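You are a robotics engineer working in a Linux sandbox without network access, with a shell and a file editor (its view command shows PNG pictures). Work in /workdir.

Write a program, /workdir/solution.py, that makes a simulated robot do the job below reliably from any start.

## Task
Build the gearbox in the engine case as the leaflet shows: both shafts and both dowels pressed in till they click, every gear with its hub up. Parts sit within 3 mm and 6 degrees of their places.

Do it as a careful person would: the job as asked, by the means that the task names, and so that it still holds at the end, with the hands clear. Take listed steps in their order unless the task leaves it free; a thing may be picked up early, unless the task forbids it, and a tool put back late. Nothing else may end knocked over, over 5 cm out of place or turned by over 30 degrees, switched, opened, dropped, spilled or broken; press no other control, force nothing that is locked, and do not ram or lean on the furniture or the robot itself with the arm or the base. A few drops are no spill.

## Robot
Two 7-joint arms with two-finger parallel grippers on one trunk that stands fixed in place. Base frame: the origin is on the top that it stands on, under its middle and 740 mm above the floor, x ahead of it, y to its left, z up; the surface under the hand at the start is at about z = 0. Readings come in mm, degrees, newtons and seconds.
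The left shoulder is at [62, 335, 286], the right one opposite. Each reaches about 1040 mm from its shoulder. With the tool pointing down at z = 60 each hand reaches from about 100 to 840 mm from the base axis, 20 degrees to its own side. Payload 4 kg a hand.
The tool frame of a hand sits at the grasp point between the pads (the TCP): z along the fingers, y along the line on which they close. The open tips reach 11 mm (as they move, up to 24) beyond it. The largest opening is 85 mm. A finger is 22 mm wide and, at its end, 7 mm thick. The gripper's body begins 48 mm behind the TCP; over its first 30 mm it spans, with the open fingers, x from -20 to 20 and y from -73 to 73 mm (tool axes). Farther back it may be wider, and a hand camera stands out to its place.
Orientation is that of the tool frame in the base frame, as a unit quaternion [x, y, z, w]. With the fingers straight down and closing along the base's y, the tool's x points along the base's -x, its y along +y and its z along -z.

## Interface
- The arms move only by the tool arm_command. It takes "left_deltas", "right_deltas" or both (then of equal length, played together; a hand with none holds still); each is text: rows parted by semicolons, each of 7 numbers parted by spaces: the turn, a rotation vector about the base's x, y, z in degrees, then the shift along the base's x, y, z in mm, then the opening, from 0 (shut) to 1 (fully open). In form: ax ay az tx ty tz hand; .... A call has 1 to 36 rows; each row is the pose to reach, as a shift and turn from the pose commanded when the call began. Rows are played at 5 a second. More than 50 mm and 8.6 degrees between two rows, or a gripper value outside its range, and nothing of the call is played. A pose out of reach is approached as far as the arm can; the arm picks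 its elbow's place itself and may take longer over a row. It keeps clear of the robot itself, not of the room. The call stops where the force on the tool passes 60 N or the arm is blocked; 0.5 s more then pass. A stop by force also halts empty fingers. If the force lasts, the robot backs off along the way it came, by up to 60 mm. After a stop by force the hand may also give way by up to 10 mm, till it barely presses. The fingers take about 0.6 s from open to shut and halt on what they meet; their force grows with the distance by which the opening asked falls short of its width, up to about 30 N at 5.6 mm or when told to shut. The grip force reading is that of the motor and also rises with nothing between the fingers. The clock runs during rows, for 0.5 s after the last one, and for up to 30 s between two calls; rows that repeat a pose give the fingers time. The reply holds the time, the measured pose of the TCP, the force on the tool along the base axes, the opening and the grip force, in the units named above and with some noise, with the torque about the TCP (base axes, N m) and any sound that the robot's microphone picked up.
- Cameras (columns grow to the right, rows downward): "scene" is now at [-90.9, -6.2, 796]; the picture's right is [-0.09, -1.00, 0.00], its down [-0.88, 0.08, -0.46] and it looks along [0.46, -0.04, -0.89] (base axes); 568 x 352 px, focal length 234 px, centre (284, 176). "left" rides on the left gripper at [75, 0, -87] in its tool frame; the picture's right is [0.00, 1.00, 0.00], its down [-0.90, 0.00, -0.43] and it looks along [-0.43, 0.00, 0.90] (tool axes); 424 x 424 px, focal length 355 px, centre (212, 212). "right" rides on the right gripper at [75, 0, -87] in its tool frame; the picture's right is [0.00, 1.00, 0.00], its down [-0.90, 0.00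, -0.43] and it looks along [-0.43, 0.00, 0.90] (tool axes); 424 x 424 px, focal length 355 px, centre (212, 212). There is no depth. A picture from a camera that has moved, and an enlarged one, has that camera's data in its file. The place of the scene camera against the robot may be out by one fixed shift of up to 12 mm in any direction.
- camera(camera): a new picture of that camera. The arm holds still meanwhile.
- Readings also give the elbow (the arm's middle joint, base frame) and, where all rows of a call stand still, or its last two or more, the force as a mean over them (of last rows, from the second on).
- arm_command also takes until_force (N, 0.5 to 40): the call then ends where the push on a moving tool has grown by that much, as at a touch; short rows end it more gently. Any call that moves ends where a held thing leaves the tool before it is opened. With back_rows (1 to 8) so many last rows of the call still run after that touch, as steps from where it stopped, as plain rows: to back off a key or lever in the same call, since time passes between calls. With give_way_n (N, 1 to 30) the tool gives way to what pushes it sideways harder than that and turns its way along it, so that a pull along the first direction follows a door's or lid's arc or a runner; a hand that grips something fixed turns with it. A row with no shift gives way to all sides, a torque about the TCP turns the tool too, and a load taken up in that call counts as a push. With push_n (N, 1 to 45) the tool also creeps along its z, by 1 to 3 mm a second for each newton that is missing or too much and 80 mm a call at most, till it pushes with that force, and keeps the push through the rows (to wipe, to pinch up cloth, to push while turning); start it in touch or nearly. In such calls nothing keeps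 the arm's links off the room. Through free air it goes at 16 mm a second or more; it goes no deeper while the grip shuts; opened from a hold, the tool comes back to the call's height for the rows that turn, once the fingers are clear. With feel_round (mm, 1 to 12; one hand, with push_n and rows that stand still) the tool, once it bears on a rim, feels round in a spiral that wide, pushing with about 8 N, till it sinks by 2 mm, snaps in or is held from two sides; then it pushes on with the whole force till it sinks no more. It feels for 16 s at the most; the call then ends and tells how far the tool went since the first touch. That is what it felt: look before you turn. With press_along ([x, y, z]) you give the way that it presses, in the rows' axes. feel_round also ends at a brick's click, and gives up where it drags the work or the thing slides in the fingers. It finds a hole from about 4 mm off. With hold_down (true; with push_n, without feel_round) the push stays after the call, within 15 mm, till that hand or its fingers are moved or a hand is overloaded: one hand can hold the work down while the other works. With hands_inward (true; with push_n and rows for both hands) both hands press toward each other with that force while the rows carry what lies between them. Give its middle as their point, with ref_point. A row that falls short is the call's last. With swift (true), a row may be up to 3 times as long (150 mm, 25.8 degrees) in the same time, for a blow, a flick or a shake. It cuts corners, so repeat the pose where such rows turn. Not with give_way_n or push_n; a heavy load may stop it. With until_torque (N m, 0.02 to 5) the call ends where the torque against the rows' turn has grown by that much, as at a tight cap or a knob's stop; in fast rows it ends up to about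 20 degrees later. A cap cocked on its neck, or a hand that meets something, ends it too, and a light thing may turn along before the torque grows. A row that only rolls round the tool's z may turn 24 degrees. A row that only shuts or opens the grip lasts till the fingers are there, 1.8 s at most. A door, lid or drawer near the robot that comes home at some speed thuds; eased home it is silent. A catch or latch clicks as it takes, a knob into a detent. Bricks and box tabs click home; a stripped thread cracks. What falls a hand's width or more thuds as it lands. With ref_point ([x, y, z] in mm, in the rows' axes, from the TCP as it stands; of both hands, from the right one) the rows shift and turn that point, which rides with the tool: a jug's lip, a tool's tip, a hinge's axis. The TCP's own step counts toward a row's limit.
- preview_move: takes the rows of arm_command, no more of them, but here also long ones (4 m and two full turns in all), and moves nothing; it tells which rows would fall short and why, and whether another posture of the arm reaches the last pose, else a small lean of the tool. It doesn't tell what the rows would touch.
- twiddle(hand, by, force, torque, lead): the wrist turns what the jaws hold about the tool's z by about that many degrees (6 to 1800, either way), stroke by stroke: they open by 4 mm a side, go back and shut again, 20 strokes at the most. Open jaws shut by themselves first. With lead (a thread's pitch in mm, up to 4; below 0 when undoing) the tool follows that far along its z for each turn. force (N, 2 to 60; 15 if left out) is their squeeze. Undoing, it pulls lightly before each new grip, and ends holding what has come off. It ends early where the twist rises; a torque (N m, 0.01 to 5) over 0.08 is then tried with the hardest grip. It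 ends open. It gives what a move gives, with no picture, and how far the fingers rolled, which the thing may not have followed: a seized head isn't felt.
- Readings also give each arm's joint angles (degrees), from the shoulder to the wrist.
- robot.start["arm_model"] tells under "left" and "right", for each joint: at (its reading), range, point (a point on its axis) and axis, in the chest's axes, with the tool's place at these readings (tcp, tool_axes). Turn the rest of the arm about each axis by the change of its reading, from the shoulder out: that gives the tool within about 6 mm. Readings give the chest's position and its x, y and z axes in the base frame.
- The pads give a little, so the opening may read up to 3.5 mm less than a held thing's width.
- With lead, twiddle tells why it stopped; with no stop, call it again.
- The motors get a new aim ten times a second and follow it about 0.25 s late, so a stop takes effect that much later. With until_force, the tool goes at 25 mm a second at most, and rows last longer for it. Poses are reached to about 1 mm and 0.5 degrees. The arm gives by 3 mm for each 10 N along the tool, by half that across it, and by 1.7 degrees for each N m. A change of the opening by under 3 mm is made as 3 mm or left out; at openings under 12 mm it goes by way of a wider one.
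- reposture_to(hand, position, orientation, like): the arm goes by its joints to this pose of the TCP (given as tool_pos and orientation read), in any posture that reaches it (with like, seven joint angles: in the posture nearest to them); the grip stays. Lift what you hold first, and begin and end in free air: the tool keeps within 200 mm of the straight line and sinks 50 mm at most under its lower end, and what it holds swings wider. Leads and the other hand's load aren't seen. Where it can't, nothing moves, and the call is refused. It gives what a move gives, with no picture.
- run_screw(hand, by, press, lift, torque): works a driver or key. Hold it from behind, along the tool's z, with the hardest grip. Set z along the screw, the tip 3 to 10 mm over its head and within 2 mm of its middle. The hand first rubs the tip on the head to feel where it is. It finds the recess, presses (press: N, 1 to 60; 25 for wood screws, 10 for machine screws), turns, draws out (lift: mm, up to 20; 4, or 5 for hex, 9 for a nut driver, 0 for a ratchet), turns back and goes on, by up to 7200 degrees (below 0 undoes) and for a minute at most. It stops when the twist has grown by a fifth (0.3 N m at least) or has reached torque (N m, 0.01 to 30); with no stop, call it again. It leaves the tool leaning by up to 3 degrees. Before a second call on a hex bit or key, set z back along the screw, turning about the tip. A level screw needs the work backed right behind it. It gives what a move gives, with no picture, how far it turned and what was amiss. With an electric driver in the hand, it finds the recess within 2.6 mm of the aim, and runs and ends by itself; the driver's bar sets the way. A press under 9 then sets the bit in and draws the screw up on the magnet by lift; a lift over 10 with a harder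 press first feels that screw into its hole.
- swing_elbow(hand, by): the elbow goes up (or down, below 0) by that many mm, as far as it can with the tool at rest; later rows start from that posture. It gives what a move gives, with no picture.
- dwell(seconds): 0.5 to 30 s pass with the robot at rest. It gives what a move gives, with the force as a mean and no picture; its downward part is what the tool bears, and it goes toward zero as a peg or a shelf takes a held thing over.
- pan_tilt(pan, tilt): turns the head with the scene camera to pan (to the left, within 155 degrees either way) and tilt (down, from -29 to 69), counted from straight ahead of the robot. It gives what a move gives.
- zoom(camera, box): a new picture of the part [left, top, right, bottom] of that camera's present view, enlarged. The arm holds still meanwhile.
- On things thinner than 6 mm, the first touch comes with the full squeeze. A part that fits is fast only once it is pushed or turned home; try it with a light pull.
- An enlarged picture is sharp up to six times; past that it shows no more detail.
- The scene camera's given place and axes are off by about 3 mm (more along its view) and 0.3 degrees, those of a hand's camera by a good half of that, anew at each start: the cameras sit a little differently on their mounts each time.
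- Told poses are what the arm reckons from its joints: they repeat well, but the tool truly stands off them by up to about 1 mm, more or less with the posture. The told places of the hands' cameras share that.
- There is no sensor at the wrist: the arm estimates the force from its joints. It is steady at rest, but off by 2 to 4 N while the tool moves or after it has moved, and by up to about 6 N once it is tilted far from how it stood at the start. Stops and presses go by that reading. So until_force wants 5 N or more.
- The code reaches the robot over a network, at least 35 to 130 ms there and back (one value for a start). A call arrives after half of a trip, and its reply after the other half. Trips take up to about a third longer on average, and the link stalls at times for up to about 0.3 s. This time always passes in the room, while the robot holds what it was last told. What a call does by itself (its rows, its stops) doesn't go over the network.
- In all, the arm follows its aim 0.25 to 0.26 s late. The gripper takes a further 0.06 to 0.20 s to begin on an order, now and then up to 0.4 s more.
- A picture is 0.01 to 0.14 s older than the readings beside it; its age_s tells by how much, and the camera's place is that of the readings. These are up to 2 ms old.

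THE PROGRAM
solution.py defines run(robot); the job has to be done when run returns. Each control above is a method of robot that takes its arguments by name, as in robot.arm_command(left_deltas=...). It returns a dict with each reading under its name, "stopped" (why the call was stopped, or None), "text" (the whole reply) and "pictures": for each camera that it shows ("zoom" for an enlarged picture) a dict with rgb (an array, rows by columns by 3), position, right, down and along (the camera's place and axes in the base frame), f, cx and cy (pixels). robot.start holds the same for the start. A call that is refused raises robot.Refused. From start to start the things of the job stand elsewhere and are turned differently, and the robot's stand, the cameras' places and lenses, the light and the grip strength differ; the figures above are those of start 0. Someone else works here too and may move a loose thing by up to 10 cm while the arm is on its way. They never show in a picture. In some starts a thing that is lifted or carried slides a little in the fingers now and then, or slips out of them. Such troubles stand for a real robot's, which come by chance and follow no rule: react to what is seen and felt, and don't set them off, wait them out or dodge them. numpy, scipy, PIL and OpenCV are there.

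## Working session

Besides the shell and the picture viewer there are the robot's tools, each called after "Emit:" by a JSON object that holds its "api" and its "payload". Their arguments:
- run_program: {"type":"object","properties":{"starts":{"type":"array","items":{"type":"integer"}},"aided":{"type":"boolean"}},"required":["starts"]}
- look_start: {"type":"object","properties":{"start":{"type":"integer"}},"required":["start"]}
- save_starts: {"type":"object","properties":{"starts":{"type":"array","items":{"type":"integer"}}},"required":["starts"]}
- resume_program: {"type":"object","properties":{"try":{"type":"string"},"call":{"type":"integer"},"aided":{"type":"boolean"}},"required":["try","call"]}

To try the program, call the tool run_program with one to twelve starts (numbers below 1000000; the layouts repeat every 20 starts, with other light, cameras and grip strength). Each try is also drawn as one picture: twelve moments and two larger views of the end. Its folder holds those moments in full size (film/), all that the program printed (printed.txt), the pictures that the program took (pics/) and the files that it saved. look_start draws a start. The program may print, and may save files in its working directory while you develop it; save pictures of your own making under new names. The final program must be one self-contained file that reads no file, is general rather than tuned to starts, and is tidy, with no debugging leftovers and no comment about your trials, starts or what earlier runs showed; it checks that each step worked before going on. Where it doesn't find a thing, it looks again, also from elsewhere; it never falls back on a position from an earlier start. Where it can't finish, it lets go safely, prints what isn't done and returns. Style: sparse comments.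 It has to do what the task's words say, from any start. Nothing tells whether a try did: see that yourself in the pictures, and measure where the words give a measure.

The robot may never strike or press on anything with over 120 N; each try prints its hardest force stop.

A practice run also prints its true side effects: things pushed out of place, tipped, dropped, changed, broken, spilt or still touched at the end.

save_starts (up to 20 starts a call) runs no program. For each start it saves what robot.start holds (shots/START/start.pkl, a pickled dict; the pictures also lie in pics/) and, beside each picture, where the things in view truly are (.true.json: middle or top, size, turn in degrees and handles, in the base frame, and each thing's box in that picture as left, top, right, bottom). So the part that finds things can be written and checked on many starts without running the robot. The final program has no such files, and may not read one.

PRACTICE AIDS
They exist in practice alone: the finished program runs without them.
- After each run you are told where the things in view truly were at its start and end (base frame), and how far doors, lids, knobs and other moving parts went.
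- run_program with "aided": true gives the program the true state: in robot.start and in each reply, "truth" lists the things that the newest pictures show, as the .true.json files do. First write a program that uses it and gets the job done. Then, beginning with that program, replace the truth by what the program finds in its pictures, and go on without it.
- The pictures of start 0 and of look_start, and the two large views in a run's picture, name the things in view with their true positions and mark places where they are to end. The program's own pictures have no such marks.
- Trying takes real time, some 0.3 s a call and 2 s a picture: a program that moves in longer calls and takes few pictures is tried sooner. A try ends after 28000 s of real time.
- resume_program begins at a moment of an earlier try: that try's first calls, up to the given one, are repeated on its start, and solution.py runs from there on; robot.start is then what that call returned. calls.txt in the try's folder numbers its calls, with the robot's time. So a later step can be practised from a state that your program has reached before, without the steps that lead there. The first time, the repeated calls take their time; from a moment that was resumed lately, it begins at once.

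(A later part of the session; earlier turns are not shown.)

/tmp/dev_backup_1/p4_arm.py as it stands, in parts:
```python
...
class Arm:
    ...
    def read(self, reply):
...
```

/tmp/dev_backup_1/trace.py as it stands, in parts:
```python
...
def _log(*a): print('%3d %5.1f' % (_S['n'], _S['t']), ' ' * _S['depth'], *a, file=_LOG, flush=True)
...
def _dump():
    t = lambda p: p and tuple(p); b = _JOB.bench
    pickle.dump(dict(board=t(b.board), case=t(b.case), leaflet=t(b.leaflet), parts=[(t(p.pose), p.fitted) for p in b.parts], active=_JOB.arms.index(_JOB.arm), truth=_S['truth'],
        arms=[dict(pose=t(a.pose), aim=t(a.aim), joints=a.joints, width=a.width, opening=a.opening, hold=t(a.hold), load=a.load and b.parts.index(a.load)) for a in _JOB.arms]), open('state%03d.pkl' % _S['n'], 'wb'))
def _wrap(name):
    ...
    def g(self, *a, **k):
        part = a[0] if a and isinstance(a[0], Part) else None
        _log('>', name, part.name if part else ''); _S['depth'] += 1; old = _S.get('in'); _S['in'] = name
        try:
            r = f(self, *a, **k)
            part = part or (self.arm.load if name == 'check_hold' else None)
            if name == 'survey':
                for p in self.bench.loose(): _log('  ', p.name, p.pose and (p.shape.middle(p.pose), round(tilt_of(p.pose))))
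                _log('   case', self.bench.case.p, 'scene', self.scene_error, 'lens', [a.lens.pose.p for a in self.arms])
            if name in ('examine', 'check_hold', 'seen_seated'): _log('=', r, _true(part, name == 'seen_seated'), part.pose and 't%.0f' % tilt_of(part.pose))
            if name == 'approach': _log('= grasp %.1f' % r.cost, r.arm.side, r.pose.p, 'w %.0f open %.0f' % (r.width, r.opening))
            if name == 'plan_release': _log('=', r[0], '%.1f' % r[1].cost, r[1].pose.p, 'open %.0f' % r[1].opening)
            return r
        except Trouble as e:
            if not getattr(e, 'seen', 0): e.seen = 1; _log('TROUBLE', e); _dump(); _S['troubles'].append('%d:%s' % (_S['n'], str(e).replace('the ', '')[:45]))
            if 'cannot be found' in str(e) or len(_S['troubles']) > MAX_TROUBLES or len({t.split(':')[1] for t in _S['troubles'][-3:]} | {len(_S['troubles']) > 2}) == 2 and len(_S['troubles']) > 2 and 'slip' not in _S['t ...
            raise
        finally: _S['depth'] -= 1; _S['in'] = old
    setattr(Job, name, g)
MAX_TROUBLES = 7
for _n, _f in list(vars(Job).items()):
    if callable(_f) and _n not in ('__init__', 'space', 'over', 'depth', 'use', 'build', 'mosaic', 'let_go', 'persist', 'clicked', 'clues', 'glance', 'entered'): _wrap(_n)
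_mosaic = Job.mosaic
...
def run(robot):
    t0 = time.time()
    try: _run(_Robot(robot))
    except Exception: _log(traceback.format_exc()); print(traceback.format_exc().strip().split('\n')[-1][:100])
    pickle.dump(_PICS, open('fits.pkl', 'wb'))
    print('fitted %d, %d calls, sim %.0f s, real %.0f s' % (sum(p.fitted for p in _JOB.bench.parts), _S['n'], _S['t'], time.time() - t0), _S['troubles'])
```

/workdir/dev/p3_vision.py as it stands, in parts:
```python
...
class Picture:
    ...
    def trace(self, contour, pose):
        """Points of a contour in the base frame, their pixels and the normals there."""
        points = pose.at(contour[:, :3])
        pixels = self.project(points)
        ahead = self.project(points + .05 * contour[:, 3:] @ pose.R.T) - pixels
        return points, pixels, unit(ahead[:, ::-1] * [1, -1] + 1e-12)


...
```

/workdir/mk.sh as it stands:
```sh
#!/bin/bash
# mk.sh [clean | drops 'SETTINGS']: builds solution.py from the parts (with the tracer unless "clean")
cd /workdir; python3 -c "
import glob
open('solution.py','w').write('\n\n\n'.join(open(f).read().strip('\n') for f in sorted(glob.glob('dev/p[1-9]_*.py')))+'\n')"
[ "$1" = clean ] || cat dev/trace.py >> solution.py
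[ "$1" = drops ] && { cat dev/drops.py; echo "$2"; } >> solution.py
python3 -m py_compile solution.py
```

```bash
cd /workdir; cat dev/p7_job.py
```

```text
# ---------------------------------------------------------------- the job

HEAD_FIELD = 460, 240


class Job:
    def __init__(self, robot):
        self.robot = robot
        self.arms = [Arm(robot, side) for side in ('left', 'right')]
        self.arm = self.arms[1]
        self.bench = Bench()
        self.scene_error = np.zeros(3)
        self.head_record = self.hand_record = self.viewpoint = None

    def space(self):
        return Space(self.bench, self.arm, [self.arm.load])

    def travel(self, goal):
        arm, space = self.arm, self.space()
        postures = []
        while not postures and not space.straight(goal):
            route = space.route(goal)
            if not route:
                raise Trouble(f'no free way for the {arm.side} arm')
            if near(route.start, arm.aim, 1, 1):
                postures = route.postures
            else:
                arm.move(route.start)
        for a, b in zip(postures, postures[1:]):
            for q in np.linspace(a, b, int(np.abs(b - a).max() / 70) + 2)[1:]:
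                arm.settle(q)
        arm.move(goal)

    def park(self):
        if not near(self.arm.aim, self.arm.rest, 5, 5):
            self.travel(self.arm.rest)

    def use(self, arm):
        if arm is not self.arm:
            self.park()
            self.arm = arm

    # Looking

    def mosaic(self):
        """The bench as the head sees it, put together from six enlarged pictures."""
        self.robot.pan_tilt(pan=0, tilt=62)
        whole, f = Picture.of(self.robot.start['pictures']['scene']), 1200
        tile = np.array(whole.rgb.shape[1::-1])
        size = tile * whole.f / f
        shots = [[self.robot.zoom(camera='scene', box=np.r_[corner, corner + size].tolist())['pictures']['zoom']
                  for corner in whole.centre + .5 + size * [(-1.5, row), (-.5, row), (.5, row)]] for row in (-1, 0)]
        rgb = np.vstack([np.hstack([shot['rgb'] for shot in row]) for row in shots])
        return Picture.of(dict(shots[0][0], rgb=rgb, f=f, cx=1.5 * tile[0], cy=tile[1]), self.scene_error)

    def survey(self):
        """Finds the case and all loose parts anew."""
        bench, first = self.bench, self.bench.board is None
        if not first:
            self.park()
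        picture = self.mosaic()
        board = bench.find_board(picture)
        if board.score < .3:
            raise Trouble('the parts board is not in view')
        if first:
            sight = picture.pose.p - board.pose.p
            self.scene_error = -sight * board.pose.p[2] / sight[2]
            picture.pose = picture.pose.shifted(self.scene_error)
        bench.board = Pose((board.pose.p + first * self.scene_error) * [1, 1, 0], turn(Z, bearing(board.pose.R[:, 0])))
        bench.case, bench.leaflet = bench.find_case(picture).pose, bench.find_leaflet(picture).pose
        bench.scan(picture, bench.board.p, HEAD_FIELD, [part for part in bench.loose() if part is not self.arm.load])
        if not self.head_record:
            self.align(picture)
        for part in sorted(bench.loose(), key=lambda part: -part.shape.radius):
            if not part.pose and not self.arm.load:
                self.search(part, picture)

    def align(self, picture):
        """Corrects what the head saw by a look at the case from close by, and keeps both pictures."""
        bench = self.bench
        case, middle = bench.case, bench.case.at(CASE_MIDDLE)
        self.hover_over(middle)
        close = self.find_case(middle, 140)
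        error, bench.case = (bench.case.p - case.p) * [1, 1, 0], case
        bench.shift(error)
        self.scene_error += error
        picture.pose = picture.pose.shifted(error)
        self.head_record, self.hand_record = bench.record(picture), bench.record(close)
        self.viewpoint = self.arm, self.arm.aim

    def hover_over(self, point, facing=None, normal=Z):
        """Brings the camera of the handier arm high over a point, if need be with the tool's y facing a given way."""
        options = []
        for arm in self.arms if facing is None and not self.arm.load else [self.arm]:
            space = Space(self.bench, arm, [arm.load])
            for azimuth, pitch, away in product(range(0, 360, 15), (0, -20, 20), (210, 170)):
                R = tool_axes(azimuth, pitch)
                pose = Pose(point - R @ [15, 0, away], R)
                q = space.posture(pose)
                if q is not None and space.roomy(pose, 12):
                    way = np.abs(q - arm.joints).max() / 80 if facing is None else angle(R[:, 1], facing) / 5
                    slant = 30 * max(.5 - abs(unit(pose.at(arm.lens.pose.p) - point) @ normal), 0)
                    cost = strain(q) + way + slant + abs(pitch) / 5 - away / 40 + (arm is not self.arm)
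                    options.append((cost + 10 * (not space.roomy(pose, 1)), arm, pose))
        if not options:
            raise Trouble('a place is out of reach')
        _, arm, pose = min(options, key=lambda option: option[0])
        self.use(arm)
        self.travel(pose)

    def clues(self, part, picture):
        """Lists of places where a missing part may be, the likeliest first."""
        bench, seat = self.bench, self.bench.case.at(part.seat.p)
        if part.lost_at is not None and np.linalg.norm((part.lost_at - seat)[:2]) < 30:
            rises = np.arange(0, part.entry - part.seat.p[2] + 15, 12)
            yield [seat + Z * (part.shape.height / 2 + rise) for rise in rises]
        yield from bench.changes(picture, self.head_record, part.shape, bench.board.p, HEAD_FIELD)
        if part.lost_at is not None:
            yield [np.r_[part.lost_at[:2], level] for level in bench.levels(part.shape, part.lost_at)]
            self.use(self.viewpoint[0])
            self.travel(self.viewpoint[1])
            middle = bench.case.at(CASE_MIDDLE)
            yield from bench.changes(self.find_case(middle, 140), self.hand_record, part.shape, middle, (130, 130))
        middle = bench.board.at(16 * Z)
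        view = picture.without([bench.case.at(CASE_HULL), *bench.known()]).warped(middle, -Z, 1.3, HEAD_FIELD)
        yield from ([spot] for spot in busy_spots(view, middle)[:3])
        for x, way in zip(range(-360, 361, 180), (1, -1, 1, -1, 1)):
            yield from ([bench.board.at([x, y * way, 16])] for y in (-150, 0, 150))

    def search(self, part, picture):
        """Goes over the bench with the hand cameras for a part that the head did not recognise."""
        bench = self.bench
        for places in self.clues(part, picture):
            middle = places[len(places) // 2]
            self.arm.opening = OPENING
            try:
                self.hover_over(middle, None, X if isinstance(part.shape, Shaft) else Z)
            except Trouble:
                continue
            if len(places) == 1 or not self.examine(part, places, .5):
                bench.scan(self.arm.look(middle, 125), middle, (125, 125), [part])
            if part.pose:
                return
        bench.mistakes.clear()

    def find_case(self, point, half):
        bench = self.bench
        picture = self.arm.look(point, half).without(bench.known())
        fit = refine(picture, CASE, bench.case, [3, 3, 1, .1, .1, 1], (2, 1, .5))
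        if fit.score < .72:
            elsewhere = bench.find_case(self.arm.look(point, 300)).pose
            fit = max(fit, refine(picture, CASE, elsewhere, [3, 3, 1, .1, .1, 1], (2, 1, .5)), key=score_of)
        if fit.score < .5:
            raise Trouble('the case is not where it was')
        bench.case = fit.pose
        return picture

    def glance(self, part, places, least):
        """A picture of some places that lie one behind the other, and the part's pose if it shows there."""
        bench, shape, middle = self.bench, part.shape, np.mean(places, 0)
        within = max(14, shape.height / 3)
        half = max(shape.radius, shape.height / 2) + 11 + within + np.ptp(places, axis=0).max() / 4
        higher = [body for body in bench.known([part]) if body[:, 2].max() > middle[2] + shape.radius]
        picture = self.arm.look(middle, half).without(higher)
        return picture, bench.recognise(picture, shape, places, least, within, guess=part.pose)

    def examine(self, part, places, least):
        """Looks for the part near some places; tells whether it is there."""
        picture, part.pose = self.glance(part, places, least)
        if part.pose and isinstance(part.shape, Shaft) and not self.bench.in_rack(part.pose, picture.pose.p):
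            self.cross_check(part, picture)
        elif part.pose:
            part.pose = self.bench.settled(picture, part.shape, part.pose)
        return bool(part.pose)

    def cross_check(self, part, first):
        """One picture leaves a stray shaft's height, slope and direction in doubt; a second from aside settles them."""
        arm, shape, middle = self.arm, part.shape, part.shape.middle(part.pose)
        sight = unit(middle - first.pose.p)
        about = unit(part.pose.axis - sight * (sight @ part.pose.axis))
        views = [pivoted(arm.aim, middle, turn(about, degrees)) for degrees in (18, -18, 11, -11)]
        aside = next(filter(self.space().straight, views), None)
        if aside:
            arm.move(aside)
            second, other = self.glance(part, [middle], .4)
            fit = triangulate(shape, [first, second], [part.pose, other or part.pose])
            part.pose = fit.pose if fit.score > .55 and self.bench.above_ground(shape, fit.pose) else None

    def spot(self, part):
        """Finds a loose part anew from close by; tells whether it lay where it was thought to."""
        bench, shape = self.bench, part.shape
        middle = shape.middle(part.pose)
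        sight = unit(middle - self.arm.pose.at(self.arm.lens.pose.p))
        if self.examine(part, [middle + sight * off for off in (0, -10, 10)], .47 if bench.obscure(part) else .58):
            return True
        bench.scan(self.arm.look(middle, 200), middle, (130, 130), [part])
        if not part.pose or np.linalg.norm(shape.middle(part.pose) - middle) > 20:
            bench.mistakes.append((shape, middle))
            part.lost_at = middle if part.lost_at is None else part.lost_at
        if not part.pose:
            raise Trouble(f'the {part.name} is not where it was')
        return False

    def check_hold(self):
        """Sees how the part lies in the hand now; tells whether it could make that out."""
        arm = self.arm
        shape = arm.load.shape
        picture = arm.look(shape.middle(arm.load.pose), max(shape.radius, shape.height / 2) + 12)
        picture.pose = arm.pose.inverse() @ picture.pose
        picture.mask[:] = 1
        slack = [.05, .2, 2, .05, .05, 5] if arm.load.pressed_in else [1.5, .3, 2, .3, 2, 5]
        fit = polish(picture, shape, arm.hold, slack)
        if fit.score < .55 or isinstance(shape, Shaft):
            pivot, down = Z * (tip_depth(arm.width) - 5), -arm.pose.R[2] * [1, 0, 1]
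            if isinstance(shape, Shaft):
                changes, down = product(range(-3, 55, 3), [0]), -arm.hold.axis
            else:
                changes, slack = product(range(-3, 13, 3), range(-24, 25, 6)), [2, .3, 2, .5, 4, 3]
            guesses = [pivoted(arm.hold, pivot, turn(Y, tilt)).shifted(slide * down) for slide, tilt in changes]
            other = max((refine(picture, shape, guess, slack, (1.5, .8)) for guess in guesses), key=score_of)
            other = polish(picture, shape, other.pose, slack)
            fit = other if other.score > fit.score + .1 else fit
        if fit.score > .4:
            # A small change is as likely an error of sight as a slide.
            change = fit.pose.p - arm.hold.p
            arm.hold = fit.pose.shifted(-change / 2) if np.linalg.norm(change) < 1.5 else fit.pose
            arm.load.pose = arm.pose @ arm.hold
        return fit.score > .4

    def seen_seated(self, part):
        bench, shape = self.bench, part.shape
        seat = bench.case @ part.seat
        picture = self.arm.look(shape.middle(seat), max(shape.radius, shape.height / 2) + 20)
        for shaft in [other for other in bench.parts if other.fitted and isinstance(other.shape, Shaft)]:
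            pose = bench.pose_of(shaft)
            picture.hide(pose.at(shaft.shape.above(seat.p[2] + shape.height - pose.p[2])))
        fit = polish(picture, shape, seat, [.7, .7, 4, 2, 2, 5])
        return fit.score > .45 and bench.at_seat(part, fit.pose)

    def seated(self, part):
        """Whether the part shows at its seat, from where the hand is or else from above."""
        if self.arm.lens.sees(self.arm.pose.local(self.bench.case.at(part.seat.p))) and self.seen_seated(part):
            return True
        seat = self.bench.case.at(part.seat.p)
        self.hover_over(seat, self.bench.case.R[:, 0] * self.arm.sign)
        self.find_case(seat, 130)
        return self.seen_seated(part)

    # Taking

    def approach(self, part):
        """Hovers over the part till the arm that is to take it has had a fresh look at it."""
        fresh, kept, tried = False, None, list(part.tried)
        for looks in range(5):
            middle = part.shape.middle(part.pose)
            normal = part.pose.axis if isinstance(part.shape, Gear) or abs(part.pose.axis[2]) > .6 else Z
            # After a change of hands, the hand that has just looked keeps the part if it can take it at all.
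            grasp = fresh and looks > 1 and best_grasp(self.bench, [self.arm], part, self.arm, kept, tried)
            grasp = grasp or best_grasp(self.bench, self.arms, part, self.arm, kept, tried)
            if not grasp and fresh:
                break
            if not grasp:
                self.hover_over(middle, None, normal)
                fresh = self.spot(part)
                continue
            part.tried.append(grasp.pose)
            hover = grasp.pose.shifted(-20 * grasp.pose.axis)
            tips = hover.at(hand_points(round(grasp.opening))[0])[:, 2].min()
            hover = hover.shifted(Z * max(part.pose.at(part.shape.hull)[:, 2].max() + 35 - tips, 20))
            if fresh and grasp.arm is self.arm:
                self.arm.opening = min(grasp.opening, OPENING)
                self.travel(hover)
                return grasp
            self.use(grasp.arm)
            self.arm.opening = min(grasp.opening + 20, OPENING)
            if looks and not fresh or abs(unit(hover.at(self.arm.lens.pose.p) - middle) @ normal) < .7:
                self.hover_over(middle, hover.R[:, 1], normal)
            else:
                self.travel(hover)
            fresh, kept = self.spot(part), grasp.pose.R
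        raise Trouble(f'no way to take the {part.name}')

    def take(self, part):
        shape = part.shape
        if not part.pose:
            raise Trouble(f'the {part.name} cannot be found')
        grasp = self.approach(part)
        arm, hover, planned = self.arm, self.arm.aim, part.pose
        arm.move(grasp.pose.shifted(-20 * grasp.pose.axis), 15)
        picture = arm.look(shape.middle(planned), max(shape.radius, shape.height / 3) + 12)
        grazing = 1 - unit(shape.middle(planned) - picture.pose.p)[2] ** 2
        fit = polish(picture, shape, planned, [2 - grazing, 2 - grazing, .1 + 1.5 * grazing ** 2, .1, .1, 3])
        if fit.score > (.5 if self.bench.obscure(part) else .35):
            part.pose = fit.pose
        elif not self.bench.obscure(part):
            raise Trouble(f'the {part.name} has been moved')
        goal = grasp.pose.shifted(shape.middle(part.pose) - shape.middle(planned))
        if not arm.feel(goal) and np.linalg.norm(arm.pose.p - goal.p) > 2.5:
            raise Trouble(f'something is in the way of the {part.name}')
        arm.grip(0)
        if abs(arm.width - grasp.width) > 3:
            part.fumbles += 1
            if part.fumbles % 3 == 0:
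                self.bench.rule_out(part)
            raise Trouble(f'the {part.name} is not between the fingers')
        arm.load, arm.hold, arm.load_width = part, squared(shape, arm.pose.inverse() @ part.pose), arm.width
        arm.move(arm.aim.shifted(Z * min(hover.p[2] - arm.aim.p[2], 40)), 10)

    # Putting

    def plan_release(self, purposes, kept):
        """The purpose, the release and a pose to hover at above it."""
        arm, space, part = self.arm, self.space(), self.arm.load
        for purpose in purposes:
            options = releases(space, part, arm.hold, arm.width, purpose, destinations(space, part, purpose))
            for release in sorted(options, key=lambda way: way.cost + 1.5 * detour(arm, way.pose, way.q, kept))[:5]:
                clear = 45 if isinstance(part.shape, Shaft) else 15 if purpose == 'fit' and not part.pressed_in else 35
                hover = release.pose.shifted(clear * Z)
                if purpose == 'fit':
                    hover = self.over(hover, self.bench.case.p[2] + part.entry + clear)
                if space.straight(hover) or space.route(hover):
                    return purpose, release, hover
        raise Trouble(f'no way to set the {part.name} down')

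    def over(self, pose, height):
        """The pose raised till the lowest point of the load is at a height."""
        return pose.shifted(Z * (height - pose.at(self.arm.carried())[:, 2].min()))

    def put(self, part, purposes=PURPOSES):
        arm, bench, fresh = self.arm, self.bench, False
        for _ in range(6):
            purpose, release, hover = self.plan_release(purposes, arm.aim.R if fresh else None)
            if fresh and near(hover, arm.aim, 12, 8):
                break
            seat = bench.case.at(part.seat.p * [1, 1, 0] + DECK * Z)
            slanted = angle(hover.axis, -Z) > 23
            if purpose == 'fit' and slanted:
                self.hover_over(seat, hover.R[:, 1])
                self.find_case(seat, 130)
            self.travel(hover)
            if purpose == 'fit' and not slanted:
                self.find_case(seat, 70 if part.pressed_in else 120)
            if purpose != 'lay' and not self.check_hold() and purpose == 'fit':
                purposes = PURPOSES[1:]
            fresh = True
        else:
            raise Trouble(f'no steady hold on the {part.name}')
        if purpose != 'fit':
            if arm.feel(release.pose.shifted(8 * Z), 8, 5):
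                arm.feel(release.pose, 6, 2)
            self.let_go(release, hover)
        elif part.pressed_in:
            self.press_in(part, release, hover)
        else:
            self.slide_on(part, release, hover)

    def let_go(self, release, hover):
        self.arm.grip(release.opening)
        self.arm.move(self.arm.aim.shifted(Z * (hover.p[2] - self.arm.aim.p[2])), 20)

    def depth(self, part):
        """How far the foot of the held part is below the mouth of its seat."""
        foot, _ = footing(part.shape, self.arm.hold, 'fit')
        return part.entry - self.bench.case.local(self.arm.pose.at(foot))[2]

    def slide_on(self, part, release, hover):
        arm, goal = self.arm, release.pose
        arm.move(hover.shifted(-8 * Z))
        for force in (8, 12, 16):
            if arm.feel(goal, force) or arm.pose.p[2] - goal.p[2] < 3 or self.depth(part) < 8:
                break
            # Caught on the shaft's shoulder, which has pushed the hand toward its middle.
            aside = 1.3 * (arm.pose.p - arm.aim.p) * [1, 1, 0]
            goal = goal.shifted(aside)
            arm.play([arm.aim.shifted(aside + 2 * Z)])
        if self.depth(part) < 8:
            arm.move(hover)
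            return
        self.let_go(release, hover)
        part.pose, part.lost_at = None, self.bench.case.at(part.seat.p)
        part.fitted = self.seated(part)
        if not part.fitted:
            raise Trouble(f'the {part.name} is not at its seat')

    def clicked(self):
        """Whether there has been one more click than the fitted parts account for; a pop undoes a click."""
        return sum(arm.clicks for arm in self.arms) > sum(part.fitted and part.pressed_in for part in self.bench.parts)

    def entered(self, part):
        return self.clicked() or self.depth(part) > 3

    def press_in(self, part, release, hover):
        arm = self.arm
        if arm.feel(hover.shifted(Z * (self.depth(part) + 4)), 8, 5):
            arm.feel(release.pose.shifted(-2 * Z), 8, 1.5)
        early = self.depth(part) < -6
        if not early and not self.entered(part):
            arm.play([arm.aim] * 10, push_n=10, feel_round=min(3 + 1.5 * part.misses, 6), press_along=[0, 0, -1])
        if not self.entered(part):
            part.misses += 1
            arm.move(arm.aim.shifted(10 * Z), 10)
            arm.move(hover, 10)
            if early or part.misses % 3 == 0:
                self.put(part, PURPOSES[1:])
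            return
        if not self.clicked():
            left = part.entry - part.seat.p[2] - self.depth(part)
            arm.feel(arm.aim.shifted(-Z * (left + 8.5)), 30, 1.5)
        arm.play([Pose(arm.pose.p - .5 * Z, arm.aim.R)])
        self.let_go(release, hover.shifted(Z * part.shape.height / 2))
        part.pose, part.lost_at = None, self.bench.case.at(part.seat.p)
        self.press_home(part)

    def push_on(self, part):
        arm, top = self.arm, self.bench.case.at(part.seat.at(Z * part.shape.height))
        above = Pose(top + Z * (tip_depth(0) + 25), swing(arm.aim.axis, -Z) @ arm.aim.R)
        self.travel(above)
        arm.grip(0)
        arm.feel(above.shifted(-40 * Z), 38, 2)
        arm.move(above)

    def press_home(self, part):
        """While a click is missing, pushes with the shut fingers on this part and then on the earlier ones."""
        for suspect in [part, *(other for other in self.bench.parts if other.fitted and other.pressed_in)]:
            if not self.clicked():
                self.push_on(suspect)
        part.fitted = self.clicked()
        if not part.fitted:
            part.misses += 1
            raise Trouble(f'the {part.name} did not click')

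    def finish(self, part):
        """Completes a part that is found standing at its seat."""
        part.pose = None
        if part.pressed_in:
            self.press_home(part)
        part.fitted = True

    # The whole

    def recover(self, part):
        """Lets go of what is not held, and finds out how things stand."""
        arm = self.arm
        if not arm.load:
            arm.grip(max(arm.opening, arm.width + 10))
            by_seat = np.linalg.norm((arm.aim.p - self.bench.case.at(part.seat.p))[:2]) < 80
            if by_seat and not part.fitted and not part.pose and self.seated(part):
                self.finish(part)
        self.survey()

    def persist(self, step, part=None, tries=4):
        """Repeats a step till it tells that it is done."""
        trouble, past = None, []
        for _ in range(tries):
            try:
                if trouble and part:
                    self.recover(part)
                trouble = None
                if step() is not False:
                    return
            except (Trouble, self.robot.Refused) as error:
                trouble = error
                past.append(str(error))
                if past.count(str(error)) > 4 and not isinstance(error, Slipped):
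                    break
        raise Trouble(trouble or f'the {part.name} does not go on')

    def advance(self, part):
        """Takes the part and puts it in its seat, or down in a handier way; tells whether it is fitted."""
        if not part.fitted and not self.arm.load:
            if part.pose and self.bench.at_seat(part, part.pose):
                self.finish(part)
            else:
                self.take(part)
        if not part.fitted:
            self.put(part)
        return part.fitted

    def build(self):
        for arm in self.arms:
            self.persist(arm.wake)
        self.persist(self.survey)
        for part in self.bench.parts:
            self.persist(lambda: self.advance(part), part, 20)

    def leave(self):
        """Sets down what is still in the hand and takes the arms out of the way."""
        arm = self.arm
        if arm.load:
            self.put(arm.load, PURPOSES[1:])
        if arm.opening < arm.width:
            arm.grip(arm.width + 10)
        self.park()


def run(robot):
    job = Job(robot)
    for stage in (job.build, lambda: job.persist(job.leave)):
        try:
            stage()
        except Trouble as trouble:
            print(f'Stopped: {trouble}.')
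    if job.bench.loose():
        print('Not fitted:', ', '.join(part.name for part in job.bench.loose()))
```

```bash
cd /workdir; cat dev/p1_geom.py dev/p4_arm.py
```

```text
"""Builds the gearbox of the leaflet: two shafts, seven gears, a bush and two dowels."""
from collections import namedtuple
from functools import lru_cache
from itertools import product

import cv2
import numpy as np
from scipy.ndimage import map_coordinates
from scipy.spatial.transform import Rotation

X, Y, Z = np.eye(3)


class Trouble(Exception):
    """A step did not work; the caller may try it again."""


def unit(v):
    return np.asarray(v, float) / np.linalg.norm(v, axis=-1, keepdims=True)


def turn(axis, degrees):
    return Rotation.from_rotvec(np.radians(degrees) * np.asarray(axis, float)).as_matrix()


def heading(degrees):
    a = np.radians(degrees)
    return np.stack([np.cos(a), np.sin(a), np.zeros_like(a)], -1)


def bearing(v):
    return np.degrees(np.arctan2(v[1], v[0]))


def angle(u, v):
    return np.degrees(np.arccos(np.clip(unit(u) @ unit(v), -1, 1)))


def swing(u, v):
    """The shortest turn that takes direction u to v."""
    axis = np.cross(u, v)
    if np.linalg.norm(axis) < 1e-9:
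        axis = np.cross(u, [0.6, 0.8, 0.01])
    return turn(unit(axis), angle(u, v))


class Pose(namedtuple('Pose', 'p R')):
    def __matmul__(self, other):
        return Pose(self.at(other.p), self.R @ other.R)

    def at(self, points):
        return np.asarray(points, float) @ self.R.T + self.p

    def local(self, points):
        return (np.asarray(points, float) - self.p) @ self.R

    def inverse(self):
        return Pose(-self.p @ self.R, self.R.T)

    def shifted(self, by):
        return Pose(self.p + by, self.R)

    @property
    def axis(self):
        return self.R[:, 2]


def pivoted(pose, point, R):
    return Pose(point + R @ (pose.p - point), R @ pose.R)


def near(a, b, mm, degrees):
    return np.linalg.norm(a.p - b.p) < mm and np.degrees(Rotation.from_matrix(a.R @ b.R.T).magnitude()) < degrees


def tool_axes(azimuth, pitch=0.0):
    """Fingers down with the camera toward the azimuth; a positive pitch brings the camera on top."""
    x = heading(azimuth)
    y = np.cross(-Z, x)
    return turn(y, pitch) @ np.column_stack([x, y, -Z])


# ---------------------------------------------------------------- arms

UPPER_ARM, FOREARM, HAND = 420.8, 314.4, 309.5
OPENING = 85.0
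HAND_BODY = np.vstack([block((-21, 21), (-40, 40), (-80, -47), 5), cylinder(33, -82, count=32),
                       cylinder(44, *range(-82, -180, -8), count=40), cylinder(50, *range(-180, -350, -12), count=32),
                       block((-55, -30), (-22, 22), (-130, -78), 8), block((45, 101), (-17, 17), (-123, -77), 8),
                       block((30, 83), (-46, 46), (-173, -122), 10)])


def tip_depth(opening):
    return np.sqrt(57.1 ** 2 - (opening / 2 - 4.9) ** 2) - 32.5


def finger(opening):
    """Points on one pad and on the links behind it, in the tool frame."""
    half, tip = opening / 2, tip_depth(opening)
    links = strokes([(0, half + 8, tip - 6), (0, half + 12, tip - 14), (0, half + 13, tip - 38),
                     (0, half + 32, tip - 52), (0, max(half + 32, 62), -66), (0, 68, -100)], 4)[:, :3]
    links = np.vstack([links + x * X * (1 + (links[:, 2:] < tip - 38) * .4) for x in (-11, -5, 0, 5, 11)])
    return block((-11, 11), (half, half + 7), (tip - 38, tip), 3), links


@lru_cache(None)
def hand_points(opening):
    pad, links = finger(opening)
    return np.vstack([pad, pad * [1, -1, 1]]), np.vstack([links, links * [1, -1, 1], HAND_BODY])


def between(start, goal, step):
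    """Poses on the straight way to a goal, at most a step and 8 degrees apart."""
    spin = Rotation.from_matrix(goal.R @ start.R.T).as_rotvec()
    shift = goal.p - start.p
    count = int(max(np.linalg.norm(shift) / step, np.degrees(np.linalg.norm(spin)) / 8)) + 1
    return [Pose(start.p + t * shift, Rotation.from_rotvec(t * spin).as_matrix() @ start.R)
            for t in np.arange(1, count + 1) / count]


class Slipped(Trouble):
    pass


class Arm:
    def __init__(self, robot, side):
        self.robot, self.side = robot, side
        self.sign = 1 if side == 'left' else -1
        self.mirror = np.diag([1.0, self.sign, 1.0])
        joints = np.array(robot.start['arm_model'][side]['point']) + robot.start['chest position']
        self.shoulder = np.r_[joints[0, :2], joints[1, 2]]
        self.rest = Pose(self.mirror @ [150, 475, 280], tool_axes(20 * self.sign))
        self.opening = OPENING
        self.load = self.hold = self.load_width = None
        self.clicks = 0
        self.read(robot.start)
        self.aim = self.pose
        self.lens = Picture.of(robot.start['pictures'][side])
        self.lens.pose = self.pose.inverse() @ self.lens.pose
        self.calibrate()

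    def calibrate(self):
        """Corrects the camera's place on the hand by where it sees the open pads."""
        view = self.lens.warped(np.zeros(3), self.lens.pose.axis, 2, (90, 45))
        rough = [fit for depth in range(-12, 13, 2)
                 for fit in sweep(view, PADS, Z * PADS.height / 2 + depth * view.pose.axis, [np.eye(3)])]
        fit = max((refine(self.lens, PADS, guess.pose, [3, 3, 3, .1, .1, .2]) for guess in rough), key=score_of)
        if fit.score > .7:
            self.lens.pose = self.lens.pose.shifted(-fit.pose.p)

    def read(self, reply):
        self.pose = Pose(np.array(reply[self.side + '_tool_pos'], float),
                         Rotation.from_quat(reply[self.side + '_orientation']).as_matrix())
        self.joints = np.array(reply[self.side + '_joint angles'])
        self.width = reply[self.side + '_width']
        self.force = np.linalg.norm(reply[self.side + '_ft_force'])
        self.stopped = reply.get('stopped')
        heard = ' '.join(line for line in reply.get('text', '').splitlines() if line.startswith('heard'))
        self.clicks += heard.count('snap') - heard.count('pop')
        if self.load:
            self.load.pose = self.pose @ self.hold
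        return reply

    def check_load(self):
        if self.load and (self.width < self.load_width - 3.5 or 'left the' in (self.stopped or '')):
            part, self.load = self.load, None
            part.pose, part.lost_at = None, np.r_[self.pose.p[:2], 16]
            raise Slipped(f'the {part.name} slipped out')

    def carried(self):
        return self.hold.at(self.load.shape.hull) if self.load else np.zeros((0, 3))

    def sagged(self):
        """The load, also as far down as it may yet slide in the fingers."""
        if not self.load or not isinstance(self.load.shape, Shaft):
            return self.carried()
        room = self.load.shape.step - self.hold.local(Z * tip_depth(self.width))[2]
        return np.vstack([self.carried(), self.carried() - self.hold.axis * np.clip(room - 8, 0, 36)])

    def posture(self, pose, like=None):
        """Elbow-up joint angles for a tool pose, or None if it lies too near a limit."""
        wrist = self.mirror @ (pose.p - HAND * pose.axis - self.shoulder)
        reach = np.linalg.norm(wrist)
        if not 256 < reach < 712:
            return None
        rise = np.arccos((UPPER_ARM ** 2 + reach ** 2 - FOREARM ** 2) / (2 * UPPER_ARM * reach))
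        lean = 90 - np.degrees(np.arcsin(wrist[2] / reach) + rise)
        bend = np.degrees(np.arccos((reach ** 2 - UPPER_ARM ** 2 - FOREARM ** 2) / (2 * UPPER_ARM * FOREARM)))
        forearm = turn(Z, bearing(wrist)) @ turn(Y, lean + bend)
        rest = forearm.T @ self.mirror @ pose.R @ self.mirror @ turn(Z, 180)
        twist = bearing(rest[:, 2])
        if abs(twist) > 125 if like is None else abs(twist - like[4]) > 90:
            twist -= np.copysign(180, twist)
        rest = turn(Z, -twist) @ rest
        tip = np.degrees(np.arctan2(rest[0, 2], rest[2, 2]))
        roll = np.degrees(np.arctan2(rest[1, 0], rest[1, 1]))
        if abs(tip) > 108 or abs(roll) > 160 or abs(bearing(wrist)) > 110:
            return None
        return np.array([-bearing(wrist), lean, 0, bend, twist, tip, roll])

    def forward(self, q):
        """Tool pose and elbow position of a posture."""
        upper = turn(Z, -q[0]) @ turn(Y, q[1])
        fore = upper @ turn(Z, q[2]) @ turn(Y, q[3])
        hand = fore @ turn(Z, q[4]) @ turn(Y, q[5]) @ turn(Z, q[6] + 180)
        elbow = self.shoulder + self.mirror @ upper[:, 2] * UPPER_ARM
        tcp = elbow + self.mirror @ (fore[:, 2] * FOREARM + hand[:, 2] * HAND)
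        return Pose(tcp, self.mirror @ hand @ self.mirror), elbow

    def play(self, poses, **options):
        """Sends the poses as rows and keeps track of the commanded pose. Tells whether the last was reached."""
        for first in range(0, len(poses), 30):
            batch = poses[first:first + 30]
            rows = [np.r_[Rotation.from_matrix(pose.R @ self.aim.R.T).as_rotvec(degrees=True),
                          pose.p - self.aim.p, self.opening / OPENING] for pose in batch]
            text = ';'.join(' '.join('%.4f' % v for v in row) for row in rows)
            self.read(self.robot.arm_command(**{self.side + '_deltas': text}, **options))
            if not self.stopped and 'push_n' not in options:
                self.aim = batch[-1]
            elif "row's line" in (self.stopped or ''):
                way = unit(batch[-1].p - self.aim.p)
                self.aim = Pose(self.aim.p + way * (way @ (self.pose.p - self.aim.p)), batch[-1].R)
            else:
                self.aim = self.pose
            self.check_load()
            if self.stopped:
                return False
        return True

    def line(self, goal, step=30.0):
        return between(self.aim, goal, step)

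    def move(self, goal, step=30.0):
        if self.play(self.line(goal, step) + [goal]) and not near(self.pose, goal, 2, 2) and self.force < 8:
            self.aim = self.pose
            self.play(self.line(goal, step) + [goal])
        if self.stopped or not near(self.pose, goal, 5, 5):
            raise Trouble(f'the {self.side} arm did not arrive: {self.stopped}')

    def feel(self, goal, force=8, step=4.0):
        """Moves till it touches something; tells whether it got there."""
        return self.play(self.line(goal, step), until_force=force)

    def grip(self, opening):
        self.opening = min(opening, OPENING)
        if opening:
            self.load = None
        self.play([self.aim] * 2)

    def settle(self, q):
        """Goes to a posture by a move of the joints."""
        pose = self.forward(q)[0]
        try:
            self.read(self.robot.reposture_to(hand=self.side, position=pose.p.tolist(), like=q.tolist(),
                                              orientation=Rotation.from_matrix(pose.R).as_quat().tolist()))
            self.aim = self.pose if self.stopped else pose
            self.check_load()
        except self.robot.Refused:
            way = [self.aim] + [self.forward(joints)[0] for joints in np.linspace(self.joints, q, 7)[1:]]
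            self.play([row for a, b in zip(way, way[1:]) for row in between(a, b, 30)])
        if self.stopped:
            raise Trouble(f'the {self.side} arm did not arrive: {self.stopped}')

    def wake(self):
        """From the start to the resting place, with the elbow coming up where there is no shelf above it."""
        clear = Pose(self.mirror @ [320, 330, 230], tool_axes(180 + 40 * self.sign))
        self.move(self.aim.shifted(Z * min(240 - self.aim.p[2], 0)))
        self.move(clear)
        self.read(self.robot.swing_elbow(hand=self.side, by=200))
        self.settle(self.posture(clear))
        self.move(Pose(self.mirror @ [290, 400, 230], tool_axes(-50 * self.sign)))
        self.settle(self.posture(self.rest))

    def look(self, point, half):
        """An enlarged picture of +-half mm round a point, with the fingers masked."""
        local, size = self.pose.local(point), np.array(self.lens.rgb.shape[1::-1])
        reach = np.clip(half * self.lens.density(local), size.min() / 12, size.min() / 2)
        corner = np.clip(self.lens.project(local) - reach, 0, size - 2 * reach)
        reply = self.robot.zoom(camera=self.side, box=np.r_[corner, corner + 2 * reach].tolist())
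        picture = Picture.of(reply['pictures']['zoom'])
        picture.pose = self.pose @ self.lens.pose
        pad, links = finger(self.width)
        knuckle = np.vstack([pad[pad[:, 2] == pad[:, 2].min()], block((-15, 15), (12, 30), (-62, -58))])
        for body, side in product((pad, links, knuckle), (1, -1)):
            picture.hide(self.pose.at(body * [1, side, 1]))
        return picture
```

```bash
cd /workdir; cat dev/sub.py; python3 - <<'E'
import re
p='dev/p7_job.py'; s=open(p).read()
s=s.replace("            except (Trouble, self.robot.Refused) as error:\n                trouble = error","            except Exception as error:\n                trouble = error")
open(p,'w').write(s)
p='dev/trace.py'; s=open(p).read()
s=s.replace("raise SystemError('too many troubles')\n            raise\n","raise Abort('too many troubles')\n            raise\n        except Exception as e:\n            if not getattr(e, 'seen', 0): e.seen = 1; _log('BUG', traceback.format_exc()); _dump(); _S['troubles'].append('%d:BUG %s' % (_S['n'], repr(e)[:60]))\n            raise\n")
s=s.replace("MAX_TROUBLES = 7\n","MAX_TROUBLES = 7\nclass Abort(BaseException): pass\n")
s=s.replace("    except Exception: _log(traceback.format_exc()); print","    except (Exception, Abort): _log(traceback.format_exc()); print")
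open(p,'w').write(s)
E
grep -n "Abort\|except Exception" dev/trace.py dev/p7_job.py dev/drops.py; ./mk.sh; cat dev/drops.py
```

```text
import glob
def sub(old, new, count=1):
    hits=[(f,open(f).read()) for f in sorted(glob.glob('/workdir/dev/p[1-9]_*.py'))+['/workdir/dev/trace.py']]
    hits=[(f,s) for f,s in hits if old in s]
    assert sum(s.count(old) for f,s in hits)==count,(old,[(f,s.count(old)) for f,s in hits])
    for f,s in hits: open(f,'w').write(s.replace(old,new))
def between(a, b, new):
    hits=[(f,open(f).read()) for f in sorted(glob.glob('/workdir/dev/p[1-9]_*.py'))]
    hits=[(f,s) for f,s in hits if a in s]; assert len(hits)==1 and hits[0][1].count(a)==1,(a,[f for f,s in hits])
    f,s=hits[0]; i=s.index(a); j=s.index(b,i+1) if b else len(s); open(f,'w').write(s[:i]+new+s[j:])
dev/trace.py:15:            except Exception as e: _log('REFUSED', name, str(e)[:300]); raise
dev/trace.py:78:            if 'cannot be found' in str(e) or len(_S['troubles']) > MAX_TROUBLES or len({t.split(':')[1] for t in _S['troubles'][-3:]} | {len(_S['troubles']) > 2}) == 2 and len(_S['troubles']) > 2 and 'slip' not in _S['troubles'][-1]: raise Abort('too many troubles')
dev/trace.py:80:        except Exception as e:
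dev/trace.py:86:class Abort(BaseException): pass
dev/trace.py:102:    except (Exception, Abort): _log(traceback.format_exc()); print(traceback.format_exc().strip().split('\n')[-1][:100])
dev/p7_job.py:463:            except Exception as error:

# ======================= deliberate drops (development only) =======================
MAX_TROUBLES = 25
_put, _dropped = Job.put, set()
def _dropping(self, part, *a):
    global _RNG
    if '_RNG' not in globals(): _RNG = np.random.default_rng(int(abs(self.arms[0].lens.pose.p.sum()) * 1e4) + SEED)
    chance = DROP_CHANCE[type(part.shape).__name__ if part.shape is not DOWEL else 'Dowel']
    first = part.name not in _dropped
    if first and not (part.shape is DOWEL and _RNG.random() < .3): _dropped.add(part.name)
    if first and _RNG.random() < chance:
        arm, b = self.arm, self.bench; space = self.space()
        for _ in range(60):
            p = b.case.at([_RNG.uniform(-125, 85), _RNG.uniform(-60, 55), 0]) if _RNG.random() < IN_CASE else b.board.at([_RNG.uniform(-330, 330), _RNG.uniform(-140, 140), 0])
            pitch = _RNG.choice([0, 0, 15, -15]) if _RNG.random() > FLIP else _RNG.choice([60, -60])
            R = tool_axes(_RNG.uniform(0, 360), pitch)
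            pose = self.over(Pose(p - R @ part.shape.middle(arm.hold), R), _RNG.uniform(70, 150))
            if space.posture(pose) is not None and space.roomy(pose, 12): break
        else: return _put(self, part, *a)
        self.travel(pose); arm.grip(arm.width + 15); arm.play([arm.aim] * 3)
        part.pose, part.lost_at = None, np.r_[pose.p[:2], 16]
        _log('DROPPED', part.name, b.case.local(pose.p), 'TROUBLE the %s slipped out' % part.name); _S['troubles'].append('%d:drop %s' % (_S['n'], part.name[:14]))
        raise Slipped('dropped')
    return _put(self, part, *a)
Job.put = _dropping
```

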